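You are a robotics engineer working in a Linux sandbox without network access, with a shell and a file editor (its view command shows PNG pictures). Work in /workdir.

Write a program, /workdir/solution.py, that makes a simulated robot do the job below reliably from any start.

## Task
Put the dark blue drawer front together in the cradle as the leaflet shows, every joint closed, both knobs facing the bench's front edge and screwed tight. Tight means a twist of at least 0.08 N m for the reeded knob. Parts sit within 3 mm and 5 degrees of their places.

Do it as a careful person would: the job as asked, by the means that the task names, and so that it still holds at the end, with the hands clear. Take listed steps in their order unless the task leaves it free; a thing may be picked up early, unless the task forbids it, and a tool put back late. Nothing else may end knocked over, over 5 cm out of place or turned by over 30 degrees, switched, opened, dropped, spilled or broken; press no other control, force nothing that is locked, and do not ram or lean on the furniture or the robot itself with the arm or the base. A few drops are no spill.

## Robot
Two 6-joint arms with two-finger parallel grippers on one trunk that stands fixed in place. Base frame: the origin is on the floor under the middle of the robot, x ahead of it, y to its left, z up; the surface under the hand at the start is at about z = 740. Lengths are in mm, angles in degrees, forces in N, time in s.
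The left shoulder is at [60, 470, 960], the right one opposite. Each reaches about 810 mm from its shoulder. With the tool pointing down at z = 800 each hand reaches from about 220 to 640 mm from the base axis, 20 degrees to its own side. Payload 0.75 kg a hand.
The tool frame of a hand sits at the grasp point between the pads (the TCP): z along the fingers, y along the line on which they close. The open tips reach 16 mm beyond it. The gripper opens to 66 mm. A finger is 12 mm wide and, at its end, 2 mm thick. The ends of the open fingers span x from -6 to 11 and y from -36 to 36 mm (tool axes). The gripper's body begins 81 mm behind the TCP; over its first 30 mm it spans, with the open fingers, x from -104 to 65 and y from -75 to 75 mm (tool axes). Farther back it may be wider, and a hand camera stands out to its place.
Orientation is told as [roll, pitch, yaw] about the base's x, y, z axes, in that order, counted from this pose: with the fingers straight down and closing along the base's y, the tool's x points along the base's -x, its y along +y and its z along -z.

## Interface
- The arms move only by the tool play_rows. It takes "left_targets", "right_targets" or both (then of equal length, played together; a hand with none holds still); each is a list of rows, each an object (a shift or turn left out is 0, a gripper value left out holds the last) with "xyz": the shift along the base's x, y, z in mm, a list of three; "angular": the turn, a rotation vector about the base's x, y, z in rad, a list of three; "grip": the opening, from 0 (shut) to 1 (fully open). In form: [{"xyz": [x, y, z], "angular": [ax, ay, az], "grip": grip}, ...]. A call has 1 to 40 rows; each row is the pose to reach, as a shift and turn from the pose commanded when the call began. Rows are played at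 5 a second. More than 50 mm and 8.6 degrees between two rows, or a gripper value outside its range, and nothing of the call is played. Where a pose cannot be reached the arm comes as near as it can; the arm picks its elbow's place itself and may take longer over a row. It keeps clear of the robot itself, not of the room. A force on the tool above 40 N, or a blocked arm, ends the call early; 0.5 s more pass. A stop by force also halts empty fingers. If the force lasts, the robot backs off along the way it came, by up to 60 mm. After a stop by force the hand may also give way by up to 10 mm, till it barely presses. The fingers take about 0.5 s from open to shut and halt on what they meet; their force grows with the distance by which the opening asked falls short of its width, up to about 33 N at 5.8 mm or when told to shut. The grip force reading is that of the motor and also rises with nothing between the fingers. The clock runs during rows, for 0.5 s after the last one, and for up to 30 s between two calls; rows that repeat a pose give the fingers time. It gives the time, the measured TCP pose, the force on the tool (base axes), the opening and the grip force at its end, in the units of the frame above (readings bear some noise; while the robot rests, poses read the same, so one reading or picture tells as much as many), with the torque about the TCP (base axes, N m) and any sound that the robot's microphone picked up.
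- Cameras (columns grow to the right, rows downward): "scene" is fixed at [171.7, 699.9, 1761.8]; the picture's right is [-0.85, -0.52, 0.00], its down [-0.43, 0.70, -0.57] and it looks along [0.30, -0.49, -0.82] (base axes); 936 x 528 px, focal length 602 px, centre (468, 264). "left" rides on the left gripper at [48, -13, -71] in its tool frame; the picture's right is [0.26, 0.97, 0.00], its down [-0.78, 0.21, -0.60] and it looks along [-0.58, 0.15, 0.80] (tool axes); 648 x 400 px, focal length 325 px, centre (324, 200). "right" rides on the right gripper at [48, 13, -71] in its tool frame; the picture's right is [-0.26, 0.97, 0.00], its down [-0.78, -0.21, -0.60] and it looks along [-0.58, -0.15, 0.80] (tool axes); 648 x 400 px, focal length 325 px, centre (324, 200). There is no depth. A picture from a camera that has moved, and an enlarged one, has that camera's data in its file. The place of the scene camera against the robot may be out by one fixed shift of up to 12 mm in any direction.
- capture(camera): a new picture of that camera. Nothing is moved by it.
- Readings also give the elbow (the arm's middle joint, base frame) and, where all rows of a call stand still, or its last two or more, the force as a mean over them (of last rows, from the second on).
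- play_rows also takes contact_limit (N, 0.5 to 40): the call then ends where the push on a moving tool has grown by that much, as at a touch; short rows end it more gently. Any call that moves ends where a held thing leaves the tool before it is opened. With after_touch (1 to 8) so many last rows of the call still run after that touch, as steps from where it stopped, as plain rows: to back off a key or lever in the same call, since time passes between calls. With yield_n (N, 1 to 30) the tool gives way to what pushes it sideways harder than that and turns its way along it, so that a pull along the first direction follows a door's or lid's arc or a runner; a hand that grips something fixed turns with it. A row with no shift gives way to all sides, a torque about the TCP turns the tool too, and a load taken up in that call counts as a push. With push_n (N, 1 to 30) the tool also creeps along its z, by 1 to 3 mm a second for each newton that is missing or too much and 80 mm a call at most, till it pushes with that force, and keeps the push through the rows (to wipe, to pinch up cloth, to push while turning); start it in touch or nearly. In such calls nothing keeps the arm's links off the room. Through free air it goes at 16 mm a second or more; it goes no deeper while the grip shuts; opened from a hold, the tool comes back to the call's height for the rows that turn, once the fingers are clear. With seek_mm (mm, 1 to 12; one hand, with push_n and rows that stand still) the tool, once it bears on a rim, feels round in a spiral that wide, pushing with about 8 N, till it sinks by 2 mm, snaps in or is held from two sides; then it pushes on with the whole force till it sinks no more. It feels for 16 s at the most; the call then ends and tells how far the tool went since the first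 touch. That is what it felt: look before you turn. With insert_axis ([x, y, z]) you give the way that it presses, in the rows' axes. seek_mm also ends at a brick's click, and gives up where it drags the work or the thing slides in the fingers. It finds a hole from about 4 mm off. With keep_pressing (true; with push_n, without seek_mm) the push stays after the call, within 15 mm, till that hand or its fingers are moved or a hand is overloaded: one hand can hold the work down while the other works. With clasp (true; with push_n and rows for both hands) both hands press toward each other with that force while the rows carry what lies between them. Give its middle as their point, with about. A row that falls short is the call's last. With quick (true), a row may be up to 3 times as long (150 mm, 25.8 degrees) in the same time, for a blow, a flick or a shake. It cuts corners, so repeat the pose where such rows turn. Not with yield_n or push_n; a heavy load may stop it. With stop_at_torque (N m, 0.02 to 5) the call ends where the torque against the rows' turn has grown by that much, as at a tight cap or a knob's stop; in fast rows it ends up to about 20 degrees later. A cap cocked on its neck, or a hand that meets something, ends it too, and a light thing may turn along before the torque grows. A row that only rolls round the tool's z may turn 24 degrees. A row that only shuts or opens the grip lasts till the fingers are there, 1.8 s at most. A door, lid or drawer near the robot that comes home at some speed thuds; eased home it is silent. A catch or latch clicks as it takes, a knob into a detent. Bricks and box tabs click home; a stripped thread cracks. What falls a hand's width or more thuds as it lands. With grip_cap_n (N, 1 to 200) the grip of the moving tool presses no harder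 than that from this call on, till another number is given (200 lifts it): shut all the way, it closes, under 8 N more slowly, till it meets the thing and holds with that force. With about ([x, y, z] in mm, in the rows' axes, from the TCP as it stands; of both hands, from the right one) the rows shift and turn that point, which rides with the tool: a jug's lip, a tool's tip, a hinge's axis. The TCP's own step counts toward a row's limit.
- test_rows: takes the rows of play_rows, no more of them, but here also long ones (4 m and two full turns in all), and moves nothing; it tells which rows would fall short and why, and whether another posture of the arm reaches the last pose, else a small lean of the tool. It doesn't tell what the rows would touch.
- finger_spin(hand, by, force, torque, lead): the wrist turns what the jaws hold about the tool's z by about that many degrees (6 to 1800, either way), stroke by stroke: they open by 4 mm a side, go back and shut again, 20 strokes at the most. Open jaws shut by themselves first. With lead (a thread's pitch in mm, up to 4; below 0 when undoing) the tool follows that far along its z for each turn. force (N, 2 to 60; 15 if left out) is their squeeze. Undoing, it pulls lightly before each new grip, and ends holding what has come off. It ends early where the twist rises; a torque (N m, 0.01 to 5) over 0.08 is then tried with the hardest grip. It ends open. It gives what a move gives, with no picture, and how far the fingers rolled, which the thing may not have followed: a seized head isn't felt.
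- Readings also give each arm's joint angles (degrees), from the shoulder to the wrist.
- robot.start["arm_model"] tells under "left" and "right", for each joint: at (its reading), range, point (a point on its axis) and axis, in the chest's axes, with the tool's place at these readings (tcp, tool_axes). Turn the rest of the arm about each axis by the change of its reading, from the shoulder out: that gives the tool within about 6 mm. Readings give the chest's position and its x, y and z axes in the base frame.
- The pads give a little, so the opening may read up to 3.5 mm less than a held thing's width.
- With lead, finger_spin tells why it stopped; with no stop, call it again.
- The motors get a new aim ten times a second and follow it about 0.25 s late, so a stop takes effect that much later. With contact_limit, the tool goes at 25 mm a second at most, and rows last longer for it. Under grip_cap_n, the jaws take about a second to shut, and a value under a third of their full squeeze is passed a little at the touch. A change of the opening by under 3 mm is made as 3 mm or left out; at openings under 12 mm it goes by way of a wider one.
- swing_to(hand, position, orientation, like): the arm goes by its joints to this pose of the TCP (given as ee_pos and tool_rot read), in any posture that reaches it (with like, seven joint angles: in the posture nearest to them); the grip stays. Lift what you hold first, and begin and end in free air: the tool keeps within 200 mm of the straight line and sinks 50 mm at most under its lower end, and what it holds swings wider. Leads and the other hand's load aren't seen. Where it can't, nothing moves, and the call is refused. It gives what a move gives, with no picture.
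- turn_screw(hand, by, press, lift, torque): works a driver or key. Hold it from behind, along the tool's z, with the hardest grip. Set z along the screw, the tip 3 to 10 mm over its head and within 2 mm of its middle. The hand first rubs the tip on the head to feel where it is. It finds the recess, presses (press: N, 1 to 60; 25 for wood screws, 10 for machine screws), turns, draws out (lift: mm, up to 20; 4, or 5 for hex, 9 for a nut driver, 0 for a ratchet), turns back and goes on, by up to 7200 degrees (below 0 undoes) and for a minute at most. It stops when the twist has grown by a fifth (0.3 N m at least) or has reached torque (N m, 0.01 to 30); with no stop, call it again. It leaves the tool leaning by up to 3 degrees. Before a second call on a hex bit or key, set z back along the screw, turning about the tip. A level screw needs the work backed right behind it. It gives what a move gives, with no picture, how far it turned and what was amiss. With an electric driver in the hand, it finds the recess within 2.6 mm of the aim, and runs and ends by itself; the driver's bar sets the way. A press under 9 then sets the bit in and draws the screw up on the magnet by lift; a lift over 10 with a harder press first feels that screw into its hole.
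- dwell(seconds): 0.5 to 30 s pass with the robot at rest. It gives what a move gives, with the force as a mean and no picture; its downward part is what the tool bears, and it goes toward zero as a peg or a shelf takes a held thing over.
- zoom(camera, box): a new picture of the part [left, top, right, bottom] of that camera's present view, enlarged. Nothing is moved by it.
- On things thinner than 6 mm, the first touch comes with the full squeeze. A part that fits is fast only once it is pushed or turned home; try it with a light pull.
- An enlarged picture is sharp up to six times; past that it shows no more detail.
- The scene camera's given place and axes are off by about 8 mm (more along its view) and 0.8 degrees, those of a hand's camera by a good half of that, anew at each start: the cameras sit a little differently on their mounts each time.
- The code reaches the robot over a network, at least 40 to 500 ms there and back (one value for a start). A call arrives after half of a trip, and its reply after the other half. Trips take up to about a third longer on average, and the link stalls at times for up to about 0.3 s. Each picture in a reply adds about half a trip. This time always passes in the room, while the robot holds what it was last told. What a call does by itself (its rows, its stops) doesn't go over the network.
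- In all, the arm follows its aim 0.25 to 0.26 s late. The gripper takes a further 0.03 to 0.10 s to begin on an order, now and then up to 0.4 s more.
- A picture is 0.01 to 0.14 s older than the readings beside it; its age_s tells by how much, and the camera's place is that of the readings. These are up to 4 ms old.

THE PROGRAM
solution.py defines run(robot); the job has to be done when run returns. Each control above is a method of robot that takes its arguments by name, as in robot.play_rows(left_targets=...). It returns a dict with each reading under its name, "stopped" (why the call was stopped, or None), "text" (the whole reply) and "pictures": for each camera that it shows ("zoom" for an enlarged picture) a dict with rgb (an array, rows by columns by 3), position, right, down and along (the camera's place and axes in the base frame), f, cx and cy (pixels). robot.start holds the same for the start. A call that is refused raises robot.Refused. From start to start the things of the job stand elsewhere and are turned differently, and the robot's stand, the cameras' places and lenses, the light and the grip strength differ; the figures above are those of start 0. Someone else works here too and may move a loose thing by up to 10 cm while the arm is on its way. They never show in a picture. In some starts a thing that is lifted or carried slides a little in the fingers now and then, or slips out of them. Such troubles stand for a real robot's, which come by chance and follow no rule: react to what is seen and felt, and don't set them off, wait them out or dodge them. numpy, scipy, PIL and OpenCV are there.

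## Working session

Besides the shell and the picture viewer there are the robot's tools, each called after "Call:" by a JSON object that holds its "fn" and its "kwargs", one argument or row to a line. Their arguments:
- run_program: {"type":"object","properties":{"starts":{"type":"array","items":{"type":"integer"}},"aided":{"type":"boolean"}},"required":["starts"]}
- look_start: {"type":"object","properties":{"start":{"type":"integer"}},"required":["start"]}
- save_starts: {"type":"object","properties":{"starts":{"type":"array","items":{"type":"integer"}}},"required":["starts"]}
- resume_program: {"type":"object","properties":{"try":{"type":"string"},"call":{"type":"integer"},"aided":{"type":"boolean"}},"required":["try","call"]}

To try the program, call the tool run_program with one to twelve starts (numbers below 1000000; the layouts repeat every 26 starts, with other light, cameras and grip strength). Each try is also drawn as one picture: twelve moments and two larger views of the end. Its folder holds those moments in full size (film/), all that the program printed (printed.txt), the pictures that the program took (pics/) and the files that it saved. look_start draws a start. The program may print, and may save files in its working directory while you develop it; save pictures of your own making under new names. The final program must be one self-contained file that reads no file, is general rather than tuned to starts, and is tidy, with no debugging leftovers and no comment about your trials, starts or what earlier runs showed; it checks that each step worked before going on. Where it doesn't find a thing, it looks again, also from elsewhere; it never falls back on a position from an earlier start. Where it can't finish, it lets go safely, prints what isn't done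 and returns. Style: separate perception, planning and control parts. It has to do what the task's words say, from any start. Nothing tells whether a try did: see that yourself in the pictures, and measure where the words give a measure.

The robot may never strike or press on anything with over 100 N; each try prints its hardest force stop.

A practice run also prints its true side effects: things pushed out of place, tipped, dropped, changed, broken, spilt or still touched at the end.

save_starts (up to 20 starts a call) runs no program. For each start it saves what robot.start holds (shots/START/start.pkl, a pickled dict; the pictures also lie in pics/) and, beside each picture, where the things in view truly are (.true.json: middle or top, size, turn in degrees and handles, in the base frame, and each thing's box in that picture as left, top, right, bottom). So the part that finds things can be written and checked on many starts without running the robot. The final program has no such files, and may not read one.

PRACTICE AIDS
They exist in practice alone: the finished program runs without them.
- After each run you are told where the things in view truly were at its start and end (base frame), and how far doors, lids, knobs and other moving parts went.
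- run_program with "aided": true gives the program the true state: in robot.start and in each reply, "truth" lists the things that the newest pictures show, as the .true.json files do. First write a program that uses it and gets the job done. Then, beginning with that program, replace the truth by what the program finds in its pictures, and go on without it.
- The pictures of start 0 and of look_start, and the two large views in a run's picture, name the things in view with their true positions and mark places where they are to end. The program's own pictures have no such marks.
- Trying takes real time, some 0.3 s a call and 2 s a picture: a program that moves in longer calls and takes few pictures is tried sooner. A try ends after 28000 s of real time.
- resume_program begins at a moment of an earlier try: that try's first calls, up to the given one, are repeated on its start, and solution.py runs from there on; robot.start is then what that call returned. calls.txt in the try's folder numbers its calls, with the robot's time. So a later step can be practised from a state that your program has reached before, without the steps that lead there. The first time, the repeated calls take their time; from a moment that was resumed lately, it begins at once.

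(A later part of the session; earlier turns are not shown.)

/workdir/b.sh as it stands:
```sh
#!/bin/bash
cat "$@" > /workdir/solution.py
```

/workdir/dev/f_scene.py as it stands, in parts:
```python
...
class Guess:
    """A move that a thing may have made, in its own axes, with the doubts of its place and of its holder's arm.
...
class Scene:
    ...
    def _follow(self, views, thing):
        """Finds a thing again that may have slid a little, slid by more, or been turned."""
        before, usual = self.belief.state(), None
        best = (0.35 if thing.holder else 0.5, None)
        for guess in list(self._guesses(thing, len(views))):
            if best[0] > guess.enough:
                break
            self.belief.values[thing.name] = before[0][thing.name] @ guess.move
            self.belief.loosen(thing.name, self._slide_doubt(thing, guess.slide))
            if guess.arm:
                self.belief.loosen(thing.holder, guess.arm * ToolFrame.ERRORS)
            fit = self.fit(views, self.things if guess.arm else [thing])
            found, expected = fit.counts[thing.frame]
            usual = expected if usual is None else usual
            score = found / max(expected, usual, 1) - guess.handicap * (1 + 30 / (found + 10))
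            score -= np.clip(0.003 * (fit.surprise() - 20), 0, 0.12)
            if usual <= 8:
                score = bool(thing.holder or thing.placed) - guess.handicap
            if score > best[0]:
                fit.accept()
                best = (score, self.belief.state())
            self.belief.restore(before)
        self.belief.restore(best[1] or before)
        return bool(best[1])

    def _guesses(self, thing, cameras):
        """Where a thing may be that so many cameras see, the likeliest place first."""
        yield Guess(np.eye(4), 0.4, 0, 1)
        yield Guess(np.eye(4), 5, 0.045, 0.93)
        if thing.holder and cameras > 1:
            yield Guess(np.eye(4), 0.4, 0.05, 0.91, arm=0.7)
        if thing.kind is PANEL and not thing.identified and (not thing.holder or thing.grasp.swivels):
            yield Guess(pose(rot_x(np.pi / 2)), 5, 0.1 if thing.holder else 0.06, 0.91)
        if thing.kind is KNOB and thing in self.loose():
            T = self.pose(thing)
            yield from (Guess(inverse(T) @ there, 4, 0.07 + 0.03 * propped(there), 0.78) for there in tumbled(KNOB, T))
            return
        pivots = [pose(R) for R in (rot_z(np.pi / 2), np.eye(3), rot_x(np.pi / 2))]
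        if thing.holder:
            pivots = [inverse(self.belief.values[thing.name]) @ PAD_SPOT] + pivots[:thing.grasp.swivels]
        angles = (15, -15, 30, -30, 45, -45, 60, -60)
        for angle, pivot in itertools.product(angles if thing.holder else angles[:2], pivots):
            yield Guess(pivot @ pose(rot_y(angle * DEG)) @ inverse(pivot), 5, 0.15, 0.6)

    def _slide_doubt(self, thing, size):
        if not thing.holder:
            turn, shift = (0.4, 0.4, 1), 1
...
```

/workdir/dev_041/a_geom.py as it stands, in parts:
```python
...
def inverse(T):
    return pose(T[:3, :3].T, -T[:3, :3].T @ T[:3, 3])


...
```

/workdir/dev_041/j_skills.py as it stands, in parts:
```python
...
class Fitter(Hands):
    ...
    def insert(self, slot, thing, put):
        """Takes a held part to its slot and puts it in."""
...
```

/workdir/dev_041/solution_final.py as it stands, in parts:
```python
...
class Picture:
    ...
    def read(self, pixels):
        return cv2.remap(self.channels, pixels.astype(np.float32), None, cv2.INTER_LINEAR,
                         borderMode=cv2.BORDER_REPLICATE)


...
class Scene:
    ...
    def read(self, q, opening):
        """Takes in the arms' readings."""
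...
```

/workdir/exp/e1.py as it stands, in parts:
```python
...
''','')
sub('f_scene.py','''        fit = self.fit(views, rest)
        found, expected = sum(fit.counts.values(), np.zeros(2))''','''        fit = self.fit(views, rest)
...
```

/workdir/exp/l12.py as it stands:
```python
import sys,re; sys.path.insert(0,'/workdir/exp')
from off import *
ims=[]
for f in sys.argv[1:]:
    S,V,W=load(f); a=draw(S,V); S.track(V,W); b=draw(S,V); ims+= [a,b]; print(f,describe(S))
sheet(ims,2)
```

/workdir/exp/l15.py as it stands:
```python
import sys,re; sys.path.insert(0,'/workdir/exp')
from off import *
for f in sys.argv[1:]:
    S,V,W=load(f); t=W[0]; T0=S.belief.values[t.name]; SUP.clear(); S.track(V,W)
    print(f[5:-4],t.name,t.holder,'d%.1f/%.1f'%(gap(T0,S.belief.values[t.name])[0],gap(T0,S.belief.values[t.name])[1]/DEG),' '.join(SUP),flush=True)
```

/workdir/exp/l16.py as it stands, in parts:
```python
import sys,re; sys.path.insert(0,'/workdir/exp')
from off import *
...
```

```bash
cd /workdir; F="runs/042_start355/look0231.pkl runs/042_start355/look0234.pkl runs/042_start354/look0265.pkl runs/042_start354/look0268.pkl runs/040_start297/look0070.pkl"; DEV=dev_041 python3 exp/l15.py $F; python3 exp/l15.py $F; grep -n "^\[2[2-5][0-9] " runs/042_start355/log.txt | cut -c1-200; python3 exp/l12.py runs/042_start355/look0234.pkl
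```

```text
042_start355/look0231 panel 27 right d6.9/24.1 34/34 18/59 42/51 20/83
042_start355/look0234 panel 27 right d5.2/2.3 15/15 35/62 36/63 46/89 39/58 72/79
042_start354/look0265 panel 52 right d7.8/91.5 34/36 42/71 41/70 60/74
042_start354/look0268 panel 52 right d7.8/87.2 6/7 46/55 51/58 56/56
040_start297/look0070 panel 48 left d12.7/83.6 55/62 5/66 47/64 56/73
042_start355/look0231 panel 27 right d6.9/24.1 34/34 18/59 42/51 55/95 20/83
042_start355/look0234 panel 27 right d0.4/0.4 15/15 35/62 36/63 64/75 46/89
042_start354/look0265 panel 52 right d0.1/0.8 34/36 42/71 41/70 107/109
042_start354/look0268 panel 52 right d7.8/87.2 6/7 46/55 51/58 56/56
040_start297/look0070 panel 48 left d5.0/4.7 55/62 5/66 47/64 56/73
196:[221 311]     look panel 27 d0.2/0.2 0/0 67/68   
197:[225 316]     look panel 27 d1.6/0.7 0/0 59/59   
198:[225 316]   held w5 at[-24.   0.  -1.] z[0.9 0.2 0.4] x[ 0.5 -0.3 -0.8] width 3.4
199:[225 316] PASS panel 27 w8 at[ 0.  5. 47.] z[ 0.  -0.3 -0.9] x[ 0.  -0.9  0.3] cost 1.4 [391.4  39.7 969.1]
200:[227 322]     look panel 27 d0.5/0.4 0/0 40/40   
201:[231 335]     look panel 27 d6.9/24.1 34/34 18/59 42/51 20/83   
202:[234 338]     look panel 27 d5.2/2.3 15/15 35/62 36/63 46/89 39/58 72/79   
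203:[240 345]     look panel 27 d1.0/0.8 14/14 68/81 78/84   
204:[240 345]   held w8 at[-0.  5. 46.] z[ 0.  -0.3 -0.9] x[-0.  -0.9  0.3] width 7.3
205:[240 345] INSERT left panel left cost 0.2 q [ 30.  21.  64.  16.  84. 119.]
206:[242 349]     look panel 27 d0.4/0.1 75/79 38/38   
207:[244 354]     lift 142.0..142.4 aside 0.6 [  0.2   0.2 142.2] rot [-0.1 -0.3  0.2] lean -0.8 F [13. -7.  2.]
208:[246 354]     look panel 27 d1.2/0.4 172/181 60/64   
209:[246 354]     lift 141.8..141.9 aside 1.4 [ -1.3  -1.1 141.8] rot [-0.  -0.7  0.1] lean -0.5 F [13. -7.  2.]
210:[251 359]     settle [-2.  -1.1  9.3] [ 0.6 -0.4  0.4] [-0.1  0.6 -2.1] [-1.6 -0.5 -0.3] [ 0.5 -0.5  0.7] [-0.3  1.  -1.1] F [-14.   7.  -6.]
211:[251 359]     lift 131.3..131.5 aside 1.5 [ -0.5   1.1 131.4] rot [ 0.1  0.3 -0.1] lean -0.5 F [-14.   7.  -6.]
212:[253 359]     look panel 27 d0.5/0.1 161/166 67/69   
213:[253 359]     lift 131.3..131.7 aside 1.6 [ -1.2   0.8 131.5] rot [ 0.2 -0.   0. ] lean -0.1 F [-14.   7.  -6.]
214:[256 362]     settle [-1.2  0.6 -1. ] [-0.6  0.6 -0.3] [ 1.3 -0.5  0.2] [ 0.3 -0.2  0.5] F [16. -8.  2.]
215:[256 362]     lift 132.8..133.1 aside 0.6 [  0.3  -0.3 133. ] rot [-0.1 -0.1  0. ] lean -0.1 F [16. -8.  2.]
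216:[258 362]     look panel 27 d0.3/0.7 159/166 64/68 65/69   
217:[258 362]     lift 132.4..133.7 aside 1.3 [ -1.   -0.2 133. ] rot [ 0.6  0.  -0.2] lean 0.1 F [16. -8.  2.]
218:[259 364]     lift 132.5..132.7 aside 0.5 [ -0.8   0.1 132.6] rot [ 0.  -0.3  0.1] lean 0.1 F [14. -8.  2.]
runs/042_start355/look0234.pkl st12[471 249 847] kn18[439 536 740] ra20[364 113 749] ra22[471  92 774] pa27[384  38 969] mu31[471  91 847] st38[470 -66 847] cr42[471  92 740] kn46[ 400 -359  740] pa49[471  11 847]
```

View /tmp/a.png

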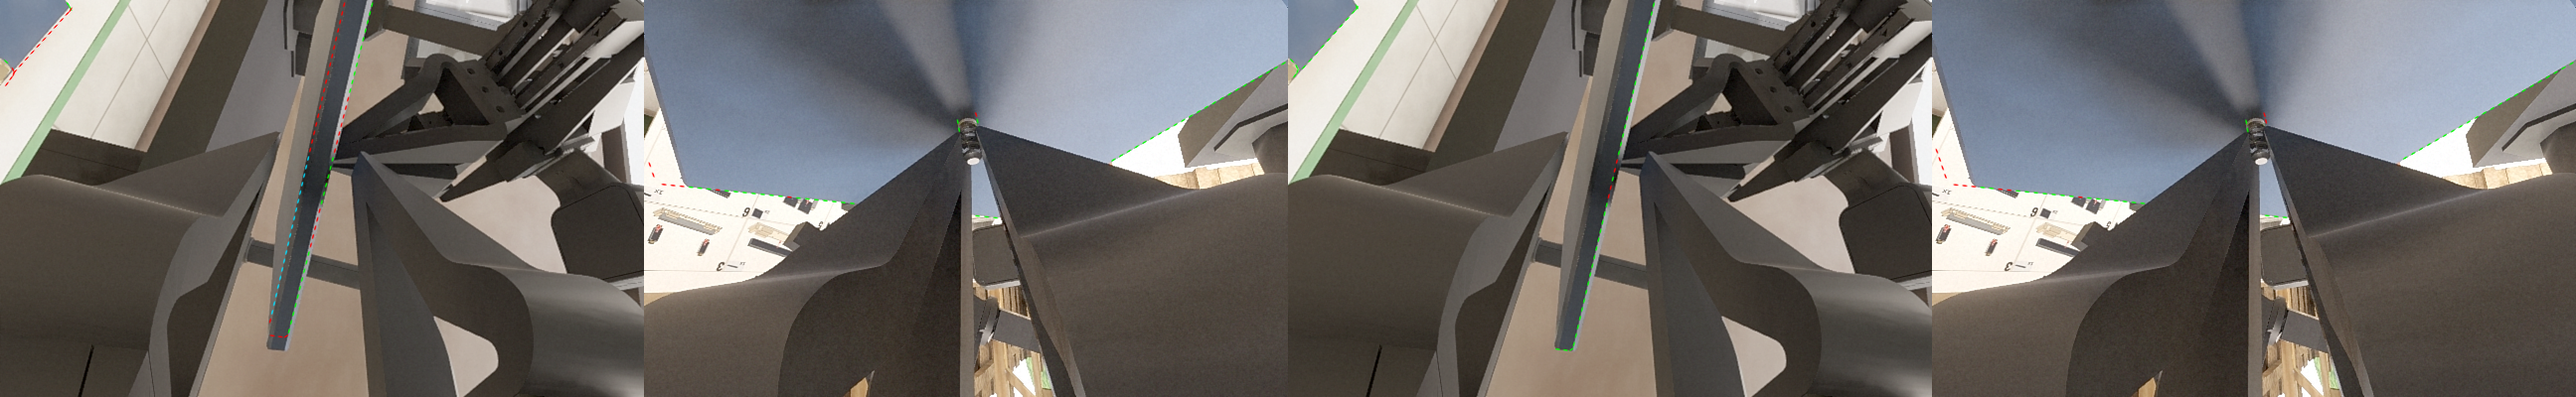

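```bash
cd /workdir; python3 - <<'E'
import sys; sys.path.insert(0,'/workdir/exp'); from ed import *
sub('f_scene.py','''        if thing.holder and cameras > 1:
            yield Guess(np.eye(4), 0.4, 0.05, 0.91, arm=0.7)
''','')
sub('f_scene.py','''inverse(pivot), 5, 0.15, 0.6)
''','''inverse(pivot), 5, 0.15, 0.6)
        if thing.holder and cameras > 1:
            yield Guess(np.eye(4), 0.4, 0.05, 0.91, arm=0.7)
''')
sub('f_scene.py','''            if best[0] > guess.enough:
                break
''','''            if best[0] > guess.enough:
                continue
''')
sub('f_scene.py','"""Where a thing may be that so many cameras see, the likeliest place first."""','"""Where a thing may be that so many cameras see."""')
E
F="runs/042_start355/look0231.pkl runs/042_start355/look0234.pkl runs/042_start354/look0265.pkl runs/042_start354/look0268.pkl runs/040_start297/look0070.pkl runs/042_start348/look0230.pkl runs/042_start348/look0240.pkl runs/042_start342/look0210.pkl runs/041_start308/look0254.pkl"; python3 exp/l15.py $F
(timeout 550 python3 exp/l16.py 036 037 > /tmp/o1.txt 2>&1 &) ; timeout 550 python3 exp/l16.py 042 033 > /tmp/o2.txt 2>&1; sleep 20; cat /tmp/o1.txt /tmp/o2.txt | cut -c1-200
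```

```text
042_start355/look0231 panel 27 right d6.9/24.1 34/34 18/59 42/51 20/83 55/95
042_start355/look0234 panel 27 right d0.4/0.4 15/15 35/62 36/63 46/89 39/58 72/79 64/75
042_start354/look0265 panel 52 right d0.1/0.8 34/36 42/71 41/70 60/74 107/109
042_start354/look0268 panel 52 right d7.8/87.2 6/7 46/55 51/58 56/56
040_start297/look0070 panel 48 left d5.0/4.7 55/62 5/66 47/64 56/73
042_start348/look0230 panel 10 right d0.2/0.3 75/83 82/113 80/112 78/113 166/176
042_start348/look0240 panel 10 right d0.2/0.2 82/90 67/109 55/96 76/95 169/182
042_start342/look0210 panel 114 right d0.1/0.1 56/65 91/122 78/124 55/121 160/181
041_start308/look0254 panel 87 left d0.1/0.2 117/123 106/129 91/130 58/123 248/256
804
036_start210/look0216 upright 30 90/116 195/222 | 106/117 193/228 d 0.6/0.5 [-0.26  0.48 -0.33]
036_start210/look0255 upright 23 107/120 200/223 | 115/121 202/224 d 2.3/1.1 [-0.84  2.03  0.63]
036_start212/look0170 upright 23 87/99 217/224 | 96/100 219/226 d 1.2/1.6 [ 0.5  -0.57  0.94]
036_start212/look0374 knob 53 73/83 145/149 | 77/83 146/149 d 0.4/0.4 [ 0.07 -0.01  0.38]
036_start215/look0254 panel 22 84/107 103/114 | 96/105 107/114 d 3.8/0.7 [ 0.8  -2.24  2.95]
036_start217/look0035 rail 19 99/117 173/196 | 102/117 174/195 d 0.2/0.1 [ 0.07  0.13 -0.07]
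036_start217/look0107 upright 62 88/116 237/254 | 96/110 236/252 d 4.3/0.8 [ 0.3  -0.4   4.29]
036_start217/look0217 panel 53 97/123 104/126 | 120/122 107/125 d 2.4/0.9 [-1.71  0.38  1.57]
036_start217/look0406 knob 49 79/96 148/159 | 91/95 152/163 d 0.8/0.3 [ 0.28  0.02 -0.71]
036_start219/look0431 rail 71 81/89 84/111 | 81/95 77/104 d 2.2/1.8 [ 0.13 -2.19 -0.2 ]
036_start225/look0230 panel 51 56/63 0/0 | 60/65 0/0 d 2.3/0.4 [2.18 0.85 0.11]
036_start225/look0357 knob 43 78/100 153/178 | 96/101 150/177 d 1.0/0.3 [0.11 0.06 0.99]
036_start226/look0153 upright 21 67/83 236/257 | 70/83 237/258 d 0.1/0.2 [-0.03 -0.04  0.06]
036_start226/look0407 knob 37 91/104 159/169 | 100/104 158/169 d 0.3/0.3 [-0.23 -0.06  0.21]
036_start228/look0161 upright 24 79/101 211/231 | 86/102 224/240 d 2.4/0.3 [-2.41  0.05 -0.17]
036_start228/look0292 panel 48 118/138 218/247 | 131/135 217/246 d 0.7/0.1 [-0.04 -0.11  0.7 ]
036_start228/look0368 rail 7 106/120 54/63 | 113/122 55/63 d 0.7/0.2 [0.28 0.67 0.03]
037_start237/look0358 rail 12 83/91 63/95 | 88/92 63/95 d 0.4/0.1 [-0.42  0.01 -0.09]
037_start239/look0100 upright 31 107/128 223/239 | 112/127 222/237 d 0.3/0.1 [ 0.25 -0.1  -0.11]
037_start244/look0392 rail 63 103/116 68/73 | 110/115 69/74 d 0.8/0.3 [ 0.26 -0.06  0.78]
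037_start246/look0142 upright 44 72/95 188/202 | 81/94 189/202 d 0.9/0.1 [ 0.35 -0.1  -0.85]
037_start249/look0260 panel 18 98/108 153/165 | 113/115 162/171 d 1.3/0.3 [0.23 0.17 1.3 ]
037_start249/look0264 panel 18 97/107 150/161 | 111/113 156/167 d 1.9/0.1 [-0.12  0.05  1.93]
037_start249/look0418 knob 56 79/96 127/134 | 85/95 129/133 d 0.7/0.2 [0.2  0.37 0.55]
037_start249/look0424 knob 56 79/93 126/131 | 85/95 130/133 d 0.6/0.2 [0.14 0.32 0.44]
037_start253/look0154 upright 56 72/90 240/273 | 82/91 244/274 d 0.6/0.1 [-0.53 -0.21  0.12]
315
847
033_start183/look0325 panel 64 27/44 98/124 | 22/22 87/124 d 7.9/8.0 [-7.54 -2.42  0.  ]
033_start191/look0034 rail 19 106/115 187/207 | 116/119 193/209 d 0.2/0.3 [-0.03  0.14 -0.16]
033_start191/look0099 upright 44 113/146 214/237 | 123/146 212/237 d 1.0/0.4 [ 0.63  0.7  -0.42]
033_start195/look0046 rail 53 73/74 202/216 | 96/99 201/215 d 0.5/0.5 [0.   0.03 0.53]
033_start199/look0032 rail 11 82/109 289/304 | 107/107 293/309 d 1.2/0.1 [0.06 0.07 1.21]
033_start199/look0313 panel 16 75/127 0/3 | 92/109 0/11 d 28.7/9.4 [ 12.36 -17.73 -18.9 ]
033_start200/look0344 panel 10 81/95 130/152 | 89/96 130/152 d 0.2/0.1 [ 0.04 -0.02 -0.15]
033_start200/look0353 panel 10 20/22 115/136 | 20/22 114/133 d 6.5/5.1 [6.14 0.67 2.14]
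033_start202/look0225 upright 17 110/121 230/238 | 124/129 226/235 d 0.6/0.4 [ 0.1  -0.55 -0.01]
033_start203/look0278 panel 26 69/88 106/116 | 86/87 106/116 d 1.1/0.9 [-0.39 -0.83 -0.55]
033_start203/look0420 knob 18 53/75 126/182 | 69/74 152/197 d 1.9/0.7 [-1.34 -0.44  1.27]
042_start342/look0210 panel 114 91/122 56/63 | 104/119 57/63 d 7.6/1.1 [ 2.31 -5.79  4.3 ]
042_start342/look0213 panel 114 110/122 48/75 | 114/121 55/73 d 3.0/0.4 [ 0.99 -2.86 -0.19]
042_start348/look0230 panel 10 81/113 76/84 | 91/93 75/83 d 10.0/3.5 [ 5.74 -7.77  2.47]
042_start348/look0234 panel 10 77/113 78/85 | 87/92 78/84 d 12.2/1.7 [ 8.04 -8.12  4.29]
042_start348/look0240 panel 10 56/94 82/90 | 91/95 79/88 d 11.3/1.8 [ 7.69 -6.94  4.52]
042_start348/look0249 panel 10 86/130 154/157 | 91/124 153/157 d 6.0/5.8 [-0.74 -3.74 -4.59]
042_start348/look0253 panel 10 83/129 153/156 | 85/128 153/156 d 2.4/1.3 [ 0.52 -1.39  1.88]
042_start348/look0264 panel 10 81/118 153/164 | 79/107 162/172 d 9.0/1.9 [-3.91  6.96 -4.13]
042_start348/look0497 rail 43 112/129 85/99 | 128/129 83/97 d 0.8/0.3 [ 0.17  0.31 -0.72]
042_start351/look0223 panel 45 122/150 98/109 | 147/149 99/109 d 1.6/0.4 [-0.47  1.2  -0.89]
042_start352/look0668 knob 69 86/96 231/242 | 92/95 232/242 d 0.4/0.5 [-0.34  0.12  0.09]
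042_start353/look0372 rail 45 66/104 53/63 | 95/108 55/64 d 2.0/1.6 [ 0.63  1.73 -0.72]
042_start354/look0124 upright 32 89/112 161/178 | 96/110 163/181 d 2.3/0.7 [-1.2   1.99  0.01]
042_start354/look0265 panel 52 60/71 32/34 | 50/73 34/38 d 8.2/92.9 [-7.64 -2.43 -1.67]
042_start355/look0234 panel 27 71/80 16/16 | 47/61 15/15 d 7.0/1.5 [-6.99  0.5   0.42]
042_start355/look0381 knob 18 73/96 110/123 | 86/96 115/123 d 0.3/0.9 [ 0.14 -0.21  0.09]
350
```

```bash
cd /workdir; ./b.sh dev/[a-k]_*.py; python3 exp/names.py; rm -rf dev_043; cp -r dev dev_043; cp solution.py dev_043/solution_final.py; ./b.sh dev/[a-z]_*.py; python3 -c "import ast;ast.parse(open('solution.py').read())"; ls runs | sed 's/.*start//' | sort -n | uniq | tail -5
```

```text
used once: ['BORDER_REPLICATE', 'BORDER_CONSTANT', 'OPENBLAS_NUM_THREADS']
no such method: []
long lines 0 lines 3394
352
353
354
355
356
```

Call:
{"fn": "run_program", "kwargs": {
  "starts": [357,358,359,360,361,362,363,364,365,367,369,374]
}}

```text
start 357: the program ran to its end; ended at 1073 s after 755 calls; force stops 0; side effects: none; picture: runs/043_start357/film.png
truly, at the start (base frame, mm): frame rail middle [387.0, 94.0, 762.0], turned -93.0 degrees; frame rail middle [321.0, 118.0, 750.0], turned -88.0 degrees; frame stile middle [330.0, 432.0, 750.0], turned 9.0 degrees; frame muntin middle [404.0, 407.0, 750.0], turned 0.0 degrees; frame stile middle [483.0, 393.0, 750.0], turned -4.0 degrees; infill panel middle [395.0, -183.0, 764.0], turned 77.0 degrees; infill panel middle [613.0, -118.0, 750.0], turned 97.0 degrees; reeded knob middle [439.0, 603.0, 754.0], turned 174.0 degrees; reeded knob middle [398.0, -341.0, 754.0], turned -59.0 degrees
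truly, at the end (base frame, mm): frame rail middle [471.0, 91.0, 774.0], turned -90.0 degrees; frame rail middle [472.0, 91.0, 920.0], turned -90.0 degrees; frame stile middle [472.0, 249.0, 847.0], turned -90.0 degrees; frame muntin middle [472.0, 91.0, 847.0], turned -90.0 degrees; frame stile middle [472.0, -66.0, 847.0], turned 90.0 degrees; infill panel middle [466.0, 12.0, 846.0], turned -90.0 degrees; infill panel middle [466.0, 170.0, 846.0], turned 90.0 degrees; reeded knob middle [453.0, 170.0, 846.0], turned 90.0 degrees; reeded knob middle [453.0, 12.0, 846.0], turned -90.0 degrees; leaflet middle [644.0, 482.0, 873.0], turned -84.0 degrees
Setback: the upright isn't where it should be
The drawer front is done.

start 358: the program ran to its end; ended at 328 s after 187 calls; force stops 0; side effects: none; picture: runs/043_start358/film.png
truly, at the start (base frame, mm): frame rail middle [394.0, -3.0, 762.0], turned -91.0 degrees; frame rail middle [324.0, 2.0, 750.0], turned -94.0 degrees; frame stile middle [318.0, 274.0, 750.0], turned 3.0 degrees; frame muntin middle [416.0, 267.0, 750.0], turned 1.0 degrees; frame stile middle [507.0, 285.0, 750.0], turned 6.0 degrees; infill panel middle [365.0, -313.0, 764.0], turned -90.0 degrees; infill panel middle [462.0, -470.0, 750.0], turned -22.0 degrees; reeded knob middle [511.0, 437.0, 754.0], turned -14.0 degrees; reeded knob middle [587.0, -122.0, 754.0], turned 123.0 degrees
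truly, at the end (base frame, mm): frame rail middle [472.0, -9.0, 774.0], turned -90.0 degrees; frame rail middle [324.0, 2.0, 750.0], turned -94.0 degrees; frame stile middle [472.0, 148.0, 847.0], turned -90.0 degrees; frame muntin middle [436.0, 324.0, 750.0], turned 0.0 degrees; frame stile middle [551.0, 80.0, 750.0], turned 6.0 degrees; infill panel middle [365.0, -313.0, 764.0], turned -90.0 degrees; infill panel middle [462.0, -470.0, 750.0], turned -22.0 degrees; reeded knob middle [511.0, 437.0, 754.0], turned -14.0 degrees; reeded knob middle [382.0, -181.0, 754.0], turned 23.0 degrees; leaflet middle [653.0, 363.0, 873.0], turned -90.0 degrees
Setback: the upright isn't where it should be
Setback: no part for the right stile can be taken
Setback: no part for the right stile can be taken
Setback: no part for the right stile can be taken
Setback: no part for the right stile can be taken
Setback: no part for the right stile can be taken
Setback: no part for the right stile can be taken
Not done: right stile, muntin, left panel, right panel, top rail, left knob, right knob

start 359: the program ran to its end; ended at 943 s after 687 calls; force stops 0; side effects: none; picture: runs/043_start359/film.png
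truly, at the start (base frame, mm): frame rail middle [395.0, 8.0, 762.0], turned -88.0 degrees; frame rail middle [319.0, 68.0, 750.0], turned -89.0 degrees; frame stile middle [312.0, 355.0, 750.0], turned 4.0 degrees; frame muntin middle [401.0, 299.0, 750.0], turned -13.0 degrees; frame stile middle [485.0, 354.0, 750.0], turned 6.0 degrees; infill panel middle [409.0, -351.0, 759.0], turned -39.0 degrees; infill panel middle [600.0, -136.0, 750.0], turned 83.0 degrees; reeded knob middle [340.0, 466.0, 754.0], turned -54.0 degrees; reeded knob middle [577.0, -353.0, 754.0], turned -40.0 degrees
truly, at the end (base frame, mm): frame rail middle [471.0, 41.0, 774.0], turned -90.0 degrees; frame rail middle [472.0, 41.0, 920.0], turned -90.0 degrees; frame stile middle [472.0, -116.0, 847.0], turned 90.0 degrees; frame muntin middle [472.0, 41.0, 847.0], turned -90.0 degrees; frame stile middle [472.0, 199.0, 847.0], turned -90.0 degrees; infill panel middle [466.0, -37.0, 846.0], turned -90.0 degrees; infill panel middle [466.0, 121.0, 846.0], turned 90.0 degrees; reeded knob middle [453.0, 121.0, 846.0], turned 90.0 degrees; reeded knob middle [453.0, -37.0, 846.0], turned -90.0 degrees
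The drawer front is done.

start 360: the program ran to its end; ended at 1239 s after 762 calls; force stops 0; side effects: none; picture: runs/043_start360/film.png
truly, at the start (base frame, mm): frame rail middle [387.0, 83.0, 762.0], turned -91.0 degrees; frame rail middle [316.0, 51.0, 750.0], turned -90.0 degrees; frame stile middle [315.0, 365.0, 750.0], turned -5.0 degrees; frame muntin middle [398.0, 365.0, 750.0], turned 9.0 degrees; frame stile middle [500.0, 415.0, 750.0], turned 7.0 degrees; infill panel middle [365.0, -213.0, 764.0], turned -90.0 degrees; infill panel middle [603.0, 58.0, 750.0], turned -171.0 degrees; reeded knob middle [379.0, 576.0, 754.0], turned 165.0 degrees; reeded knob middle [419.0, -369.0, 754.0], turned 92.0 degrees; leaflet middle [706.0, 468.0, 873.0], turned -94.0 degrees
truly, at the end (base frame, mm): frame rail middle [472.0, 91.0, 774.0], turned -90.0 degrees; frame rail middle [472.0, 91.0, 920.0], turned -90.0 degrees; frame stile middle [472.0, -66.0, 847.0], turned 90.0 degrees; frame muntin middle [472.0, 91.0, 847.0], turned -90.0 degrees; frame stile middle [472.0, 249.0, 847.0], turned -90.0 degrees; infill panel middle [466.0, 13.0, 846.0], turned -90.0 degrees; infill panel middle [466.0, 170.0, 846.0], turned -90.0 degrees; reeded knob middle [453.0, 170.0, 846.0], turned 90.0 degrees; reeded knob middle [453.0, 13.0, 846.0], turned 90.0 degrees; leaflet middle [706.0, 468.0, 873.0], turned -94.0 degrees
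The drawer front is done.

start 361: the program ran to its end; ended at 1255 s after 826 calls; force stops 0; side effects: none; picture: runs/043_start361/film.png
truly, at the start (base frame, mm): frame rail middle [411.0, -13.0, 762.0], turned -90.0 degrees; frame rail middle [336.0, 0.0, 750.0], turned -89.0 degrees; frame stile middle [322.0, 303.0, 750.0], turned 4.0 degrees; frame muntin middle [428.0, 277.0, 750.0], turned -4.0 degrees; frame stile middle [533.0, 311.0, 750.0], turned 0.0 degrees; infill panel middle [353.0, -293.0, 764.0], turned 12.0 degrees; infill panel middle [533.0, -38.0, 759.0], turned -96.0 degrees; reeded knob middle [393.0, 507.0, 754.0], turned -58.0 degrees; reeded knob middle [511.0, -404.0, 754.0], turned 102.0 degrees; leaflet middle [745.0, 350.0, 873.0], turned -91.0 degrees
truly, at the end (base frame, mm): frame rail middle [471.0, -9.0, 774.0], turned -90.0 degrees; frame rail middle [472.0, -9.0, 920.0], turned -90.0 degrees; frame stile middle [472.0, -166.0, 847.0], turned 90.0 degrees; frame muntin middle [472.0, -9.0, 847.0], turned -90.0 degrees; frame stile middle [472.0, 149.0, 847.0], turned -90.0 degrees; infill panel middle [465.0, 70.0, 846.0], turned -90.0 degrees; infill panel middle [465.0, -87.0, 846.0], turned -90.0 degrees; reeded knob middle [453.0, 70.0, 846.0], turned -90.0 degrees; reeded knob middle [453.0, -87.0, 846.0], turned -90.0 degrees
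Setback: the panel isn't where it should be
The drawer front is done.

start 362: the program ran to its end; ended at 1116 s after 832 calls; force stops 0; side effects: none; picture: runs/043_start362/film.png
truly, at the start (base frame, mm): frame rail middle [394.0, 118.0, 762.0], turned -85.0 degrees; frame rail middle [320.0, 106.0, 750.0], turned -89.0 degrees; frame stile middle [315.0, 426.0, 750.0], turned 1.0 degrees; frame muntin middle [403.0, 399.0, 750.0], turned 0.0 degrees; frame stile middle [475.0, 386.0, 750.0], turned -3.0 degrees; infill panel middle [419.0, -188.0, 764.0], turned 70.0 degrees; infill panel middle [606.0, -174.0, 758.0], turned -35.0 degrees; reeded knob middle [478.0, 506.0, 754.0], turned 159.0 degrees; reeded knob middle [411.0, -347.0, 754.0], turned 102.0 degrees; leaflet middle [721.0, 341.0, 873.0], turned -71.0 degrees
truly, at the end (base frame, mm): frame rail middle [472.0, 91.0, 774.0], turned -90.0 degrees; frame rail middle [472.0, 92.0, 920.0], turned -90.0 degrees; frame stile middle [472.0, 249.0, 847.0], turned -90.0 degrees; frame muntin middle [472.0, 91.0, 847.0], turned -90.0 degrees; frame stile middle [472.0, -66.0, 847.0], turned 90.0 degrees; infill panel middle [466.0, 13.0, 846.0], turned 90.0 degrees; infill panel middle [466.0, 170.0, 846.0], turned -90.0 degrees; reeded knob middle [453.0, 170.0, 846.0], turned 90.0 degrees; reeded knob middle [453.0, 13.0, 846.0], turned -90.0 degrees
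The drawer front is done.

start 363: the program ran to its end; ended at 1124 s after 676 calls; force stops 0; side effects: none; picture: runs/043_start363/film.png
truly, at the start (base frame, mm): frame rail middle [460.0, 58.0, 762.0], turned 94.0 degrees; frame rail middle [375.0, 105.0, 750.0], turned -88.0 degrees; frame stile middle [373.0, 394.0, 750.0], turned -1.0 degrees; frame muntin middle [484.0, 393.0, 750.0], turned 16.0 degrees; frame stile middle [641.0, 321.0, 750.0], turned 21.0 degrees; infill panel middle [415.0, -213.0, 764.0], turned -90.0 degrees; infill panel middle [664.0, -210.0, 757.0], turned 48.0 degrees; reeded knob middle [503.0, 503.0, 754.0], turned -25.0 degrees; reeded knob middle [375.0, -323.0, 754.0], turned -97.0 degrees
truly, at the end (base frame, mm): frame rail middle [522.0, 91.0, 774.0], turned 90.0 degrees; frame rail middle [522.0, 91.0, 920.0], turned -90.0 degrees; frame stile middle [522.0, 249.0, 847.0], turned -90.0 degrees; frame muntin middle [522.0, 91.0, 847.0], turned -90.0 degrees; frame stile middle [522.0, -66.0, 847.0], turned 90.0 degrees; infill panel middle [516.0, 13.0, 846.0], turned 90.0 degrees; infill panel middle [516.0, 171.0, 846.0], turned 90.0 degrees; reeded knob middle [503.0, 171.0, 846.0], turned 90.0 degrees; reeded knob middle [503.0, 13.0, 846.0], turned -90.0 degrees
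The drawer front is done.

start 364: the program ran to its end; ended at 1580 s after 786 calls; force stops 0; side effects: none; picture: runs/043_start364/film.png
truly, at the start (base frame, mm): frame rail middle [394.0, 100.0, 762.0], turned -88.0 degrees; frame rail middle [310.0, 102.0, 750.0], turned -88.0 degrees; frame stile middle [320.0, 384.0, 750.0], turned 2.0 degrees; frame muntin middle [412.0, 423.0, 750.0], turned 5.0 degrees; frame stile middle [496.0, 386.0, 750.0], turned 1.0 degrees; infill panel middle [569.0, -10.0, 756.0], turned 87.0 degrees; infill panel middle [391.0, -352.0, 750.0], turned 55.0 degrees; reeded knob middle [556.0, 391.0, 754.0], turned 169.0 degrees; reeded knob middle [459.0, -138.0, 754.0], turned -161.0 degrees
truly, at the end (base frame, mm): frame rail middle [472.0, 89.0, 774.0], turned -90.0 degrees; frame rail middle [472.0, 89.0, 920.0], turned -90.0 degrees; frame stile middle [472.0, -68.0, 847.0], turned 90.0 degrees; frame muntin middle [472.0, 89.0, 847.0], turned -90.0 degrees; frame stile middle [472.0, 247.0, 847.0], turned -90.0 degrees; infill panel middle [466.0, 167.0, 846.0], turned -90.0 degrees; infill panel middle [466.0, 10.0, 846.0], turned -90.0 degrees; reeded knob middle [453.0, 167.0, 846.0], turned 90.0 degrees
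Setback: the knob isn't where it should be
Setback: the knob isn't where it should be
Setback: the knob isn't where it should be
Setback: not found: knob
Setback: no part for the right knob can be taken
Setback: no part for the right knob can be taken
Setback: the knob isn't where it should be
Not done: right knob

start 365: the program ran to its end; ended at 938 s after 661 calls; force stops 0; side effects: none; picture: runs/043_start365/film.png
truly, at the start (base frame, mm): frame rail middle [387.0, 77.0, 762.0], turned -87.0 degrees; frame rail middle [307.0, 30.0, 750.0], turned -91.0 degrees; frame stile middle [332.0, 392.0, 750.0], turned 1.0 degrees; frame muntin middle [438.0, 382.0, 750.0], turned 31.0 degrees; frame stile middle [566.0, 350.0, 750.0], turned 29.0 degrees; infill panel middle [494.0, 74.0, 762.0], turned -173.0 degrees; infill panel middle [588.0, -144.0, 758.0], turned 125.0 degrees; reeded knob middle [377.0, 525.0, 754.0], turned 35.0 degrees; reeded knob middle [424.0, -332.0, 754.0], turned 141.0 degrees
truly, at the end (base frame, mm): frame rail middle [471.0, 91.0, 774.0], turned -90.0 degrees; frame rail middle [472.0, 92.0, 920.0], turned -90.0 degrees; frame stile middle [472.0, -66.0, 847.0], turned 90.0 degrees; frame muntin middle [472.0, 91.0, 847.0], turned -90.0 degrees; frame stile middle [472.0, 249.0, 847.0], turned -90.0 degrees; infill panel middle [466.0, 170.0, 846.0], turned -90.0 degrees; infill panel middle [466.0, 13.0, 846.0], turned -90.0 degrees; reeded knob middle [453.0, 170.0, 846.0], turned 90.0 degrees; reeded knob middle [453.0, 13.0, 846.0], turned 90.0 degrees
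The drawer front is done.

start 367: the program ran to its end; ended at 1138 s after 693 calls; force stops 0; side effects: none; picture: runs/043_start367/film.png
truly, at the start (base frame, mm): frame rail middle [417.0, 59.0, 762.0], turned -89.0 degrees; frame rail middle [340.0, 62.0, 750.0], turned -96.0 degrees; frame stile middle [311.0, 400.0, 750.0], turned -5.0 degrees; frame muntin middle [395.0, 405.0, 750.0], turned -2.0 degrees; frame stile middle [507.0, 419.0, 750.0], turned -24.0 degrees; infill panel middle [365.0, -213.0, 764.0], turned -90.0 degrees; infill panel middle [581.0, -137.0, 758.0], turned -123.0 degrees; reeded knob middle [509.0, 564.0, 754.0], turned -40.0 degrees; reeded knob middle [431.0, -416.0, 754.0], turned 140.0 degrees; leaflet middle [732.0, 324.0, 873.0], turned -80.0 degrees
truly, at the end (base frame, mm): frame rail middle [471.0, 91.0, 774.0], turned -90.0 degrees; frame rail middle [472.0, 91.0, 920.0], turned -90.0 degrees; frame stile middle [472.0, -66.0, 847.0], turned 90.0 degrees; frame muntin middle [472.0, 91.0, 847.0], turned 90.0 degrees; frame stile middle [472.0, 249.0, 847.0], turned -90.0 degrees; infill panel middle [465.0, 13.0, 846.0], turned -90.0 degrees; infill panel middle [465.0, 171.0, 846.0], turned -90.0 degrees; reeded knob middle [453.0, 171.0, 846.0], turned -90.0 degrees; reeded knob middle [453.0, 13.0, 846.0], turned 90.0 degrees
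Setback: the panel isn't where it should be
The drawer front is done.

start 369: the program ran to its end; ended at 1225 s after 717 calls; force stops 0; side effects: none; picture: runs/043_start369/film.png
truly, at the start (base frame, mm): frame rail middle [387.0, 127.0, 762.0], turned -90.0 degrees; frame rail middle [327.0, 61.0, 750.0], turned -90.0 degrees; frame stile middle [330.0, 422.0, 750.0], turned 10.0 degrees; frame muntin middle [447.0, 431.0, 750.0], turned 1.0 degrees; frame stile middle [562.0, 423.0, 750.0], turned -2.0 degrees; infill panel middle [565.0, 64.0, 757.0], turned 128.0 degrees; infill panel middle [542.0, -154.0, 763.0], turned -147.0 degrees; reeded knob middle [371.0, 553.0, 754.0], turned 70.0 degrees; reeded knob middle [579.0, -325.0, 754.0], turned 107.0 degrees
truly, at the end (base frame, mm): frame rail middle [471.0, 91.0, 774.0], turned -90.0 degrees; frame rail middle [472.0, 92.0, 920.0], turned -90.0 degrees; frame stile middle [472.0, 249.0, 847.0], turned -90.0 degrees; frame muntin middle [472.0, 91.0, 847.0], turned -90.0 degrees; frame stile middle [472.0, -66.0, 847.0], turned 90.0 degrees; infill panel middle [465.0, 170.0, 846.0], turned 90.0 degrees; infill panel middle [465.0, 14.0, 846.0], turned -90.0 degrees; reeded knob middle [453.0, 170.0, 846.0], turned -90.0 degrees; reeded knob middle [453.0, 14.0, 846.0], turned -90.0 degrees
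The drawer front is done.

start 374: the program ran to its end; ended at 1429 s after 852 calls; force stops 0; side effects: none; picture: runs/043_start374/film.png
truly, at the start (base frame, mm): frame rail middle [398.0, 28.0, 762.0], turned -91.0 degrees; frame rail middle [320.0, 26.0, 750.0], turned -86.0 degrees; frame stile middle [312.0, 314.0, 750.0], turned 5.0 degrees; frame muntin middle [398.0, 296.0, 750.0], turned -10.0 degrees; frame stile middle [521.0, 289.0, 750.0], turned 19.0 degrees; infill panel middle [365.0, -313.0, 764.0], turned -90.0 degrees; infill panel middle [565.0, -81.0, 757.0], turned -49.0 degrees; reeded knob middle [467.0, 447.0, 754.0], turned -78.0 degrees; reeded knob middle [345.0, -447.0, 754.0], turned 9.0 degrees
truly, at the end (base frame, mm): frame rail middle [471.0, -11.0, 774.0], turned -90.0 degrees; frame rail middle [472.0, -11.0, 920.0], turned -90.0 degrees; frame stile middle [472.0, -169.0, 847.0], turned 90.0 degrees; frame muntin middle [472.0, -11.0, 847.0], turned -90.0 degrees; frame stile middle [472.0, 146.0, 847.0], turned -90.0 degrees; infill panel middle [465.0, 68.0, 846.0], turned -90.0 degrees; infill panel middle [465.0, -91.0, 846.0], turned -90.0 degrees; reeded knob middle [453.0, 68.0, 846.0], turned 90.0 degrees; reeded knob middle [453.0, -91.0, 846.0], turned -90.0 degrees
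Setback: the right arm can't reach
Setback: the knob isn't where it should be
The drawer front is done.
```

```bash
cd /workdir; cut -c1-260 runs/043_start358/log.txt | grep -v "lift \|settle" | tail -70
```

```text
[27 61]     look rail 11 d0.1/0.1 59/59 37/37   
[31 70]     look rail 11 d0.9/0.4 207/215 98/98   
[37 73]     look rail 11 d0.4/0.1 196/219 96/98   
[37 73]   STEP bottom rail 22 [0. 0. 0.]
[41 76]     look rail 11 d0.7/0.5 174/198 100/103   
[41 76]   PUSH bottom rail 5
[44 77]     look rail 11 d0.2/0.5 169/181 66/67   
[50 83]     look rail 11 d0.5/1.3 233/246 99/99   
[51 84] checkpoint
[51 84] PICK knob 35 right w30 at[-29.  -4.  -2.] z[0.8 0.5 0.3] x[ 0.6 -0.7 -0.4] cost 7.1 q [ 25.  50.  65.  35.  44. -65.] None
[54 94]     look knob 35 d0.4/0.4 14/30 18/31 56/57   
[56 95]     look knob 35 d0.7/0.2 21/26 60/62   
[60 100]     look knob 35 d0.6/0.2 17/36 22/37 58/59   
[60 100]   held w30 at[-29.  -3.  -2.] z[0.8 0.5 0.3] x[ 0.6 -0.7 -0.4] width 28.6
[60 100] LAY knob 35 [ 387.2 -176.2  740. ] cost 0.9
[62 109]     look knob 35 d0.2/0.1 117/122 55/57   
[64 111]     look knob 35 d0.1/0.0 80/83 59/59   
[69 116]     look knob 35 d0.6/0.8 125/130 52/55   
[70 117] checkpoint
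[70 117] PICK upright 48 left w45 at[-7.  0. -8.] z[0.9 0.  0.5] x[-0.5  0.   0.9] cost 0.7 q [ 19.  11. 140.  57.  30.  62.] left stile
[72 129]     look upright 48 d1.0/0.4 0/17 68/68   
[74 130]     look upright 48 d0.3/0.2 0/12 80/80   
[78 135]     look upright 48 d0.5/0.6 0/18 42/42   
[78 135]   held w45 at[-8. -0. -7.] z[0.9 0.  0.4] x[-0.4  0.   0.9] width 44.5
[78 135] INSERT left stile left cost 0.0 q [ 54.  24. 110. -92.  46. 125.]
[80 144]     look upright 48 d0.2/0.4 0/0 61/62   
[84 152]     look upright 48 d0.0/0.3 124/175 1/40 23/52 9/43 6/38 5/52 13/40 27/48 9/32 99/113 99/113 226/249  GONE ['upright 42'] 
[87 154]     look upright 48 d0.0/0.0 125/129 107/120 107/120 236/249   
[87 154]   STEP left stile 20.0 [0. 0. 0.]
[91 156]     look upright 48 d0.1/1.3 123/134 102/113 102/113 228/247   
[94 158]     look upright 48 d0.1/0.4 141/150 97/108 97/108 238/258   
[94 158]   STEP left stile 10.0 [0. 0. 0.]
[97 159]     look upright 48 d0.1/0.1 145/153 92/102 92/102 236/253   
[97 159]   PUSH left stile 5
[100 161]     look upright 48 d0.3/0.7 148/159 84/93 84/93 230/252   
[105 165]     look upright 48 d0.6/0.8 105/112 93/94   
[106 167] checkpoint
[120 190] survey tied 8 of 8 ra8[329   6 750] ra11[478  -5 775] pa16[ 372 -309  758] pa19[ 471 -465  743] cr27[478  -5 740] kn31[514 445 740] kn35[ 389 -177  740] st48[477 153 847] st53[512 291 749] mu73[440 329 750] [] 2s
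[121 194] checkpoint
[121 194] PICK upright 53 left w45 at[-8.  0. -6.] z[1.  0.  0.3] x[-0.3  0.   1. ] cost 2.5 q [15. 34. 93. 18. 48. 99.] right stile
[123 200]     look upright 53 d2.8/0.6 89/98 65/65   
[125 201]     look upright 53 d0.4/0.2 60/65 76/76   
[129 206]     look upright 53 d1.0/0.7 55/58 57/57   
[129 206]   held w45 at[-9. -1. -5.] z[1.  0.  0.3] x[-0.3 -0.   1. ] width 44.2
[129 206] PASS upright 53 w20 at[ 0.  4. 34.] z[ 0.  0. -1.] x[ 0. -1.  0.] cost 1.2 [401.2 -38.3 888.9]
[130 212]   ! play_rows stopped in row 10 (left hand): the held thing left the tool; the commanded pose is now the measured one | stopped in row 10 (left hand): the held thing left the tool; the commanded pose is now the measured one
[130 212] SETBACK Lost("the upright isn't where it should be") ['fill', 'deliver', 'pass_on', 'travel', 'follow']
[131 213] checkpoint
[146 235] survey tied 8 of 8 ra8[329   8 750] ra11[478  -3 775] pa16[ 373 -307  758] pa19[ 472 -464  743] cr27[478  -3 740] kn31[514 447 740] kn35[ 389 -175  740] st48[477 155 847] mu73[439 331 750] mu85[556  88 750] [] 3s
[148 242]     look upright 85 d0.7/0.2 127/129 37/43 38/43   
[149 243] checkpoint
[149 243] SETBACK Setback('no part for the right stile can be taken') ['fill']
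[149 243] checkpoint
[149 243] SETBACK Setback('no part for the right stile can be taken') ['fill']
[149 243] checkpoint
[163 269] survey tied 8 of 8 ra8[329   8 750] ra11[479  -2 775] pa16[ 373 -307  758] pa19[ 473 -463  743] cr27[479  -3 740] kn31[515 447 740] kn35[ 390 -175  740] st48[478 155 847] mu73[440 331 750] mu97[557  88 750] [] 2s
[165 275]     look upright 97 d0.6/0.1 171/178 30/37 30/37   
[167 278]     look upright 97 d0.8/0.2 138/144 38/43 40/44   
[168 279] checkpoint
[168 279] SETBACK Setback('no part for the right stile can be taken') ['fill']
[168 279] checkpoint
[168 279] SETBACK Setback('no part for the right stile can be taken') ['fill']
[168 279] checkpoint
[182 304] survey tied 8 of 8 ra8[329   8 750] ra11[478  -2 775] pa16[ 373 -306  758] pa19[ 473 -463  743] cr27[478  -2 740] kn31[514 448 740] kn35[ 389 -174  740] st48[477 156 847] mu73[439 332 749] mu109[556  89 750] [] 3s
[184 311]     look upright 109 d0.7/0.1 138/139 41/46 40/46   
[185 312] checkpoint
[185 312] SETBACK Setback('no part for the right stile can be taken') ['fill']
[185 312] checkpoint
[185 312] SETBACK Setback('no part for the right stile can be taken') ['fill']
[187 328] END Not done: right stile, muntin, left panel, right panel, top rail, left knob, right knob
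```

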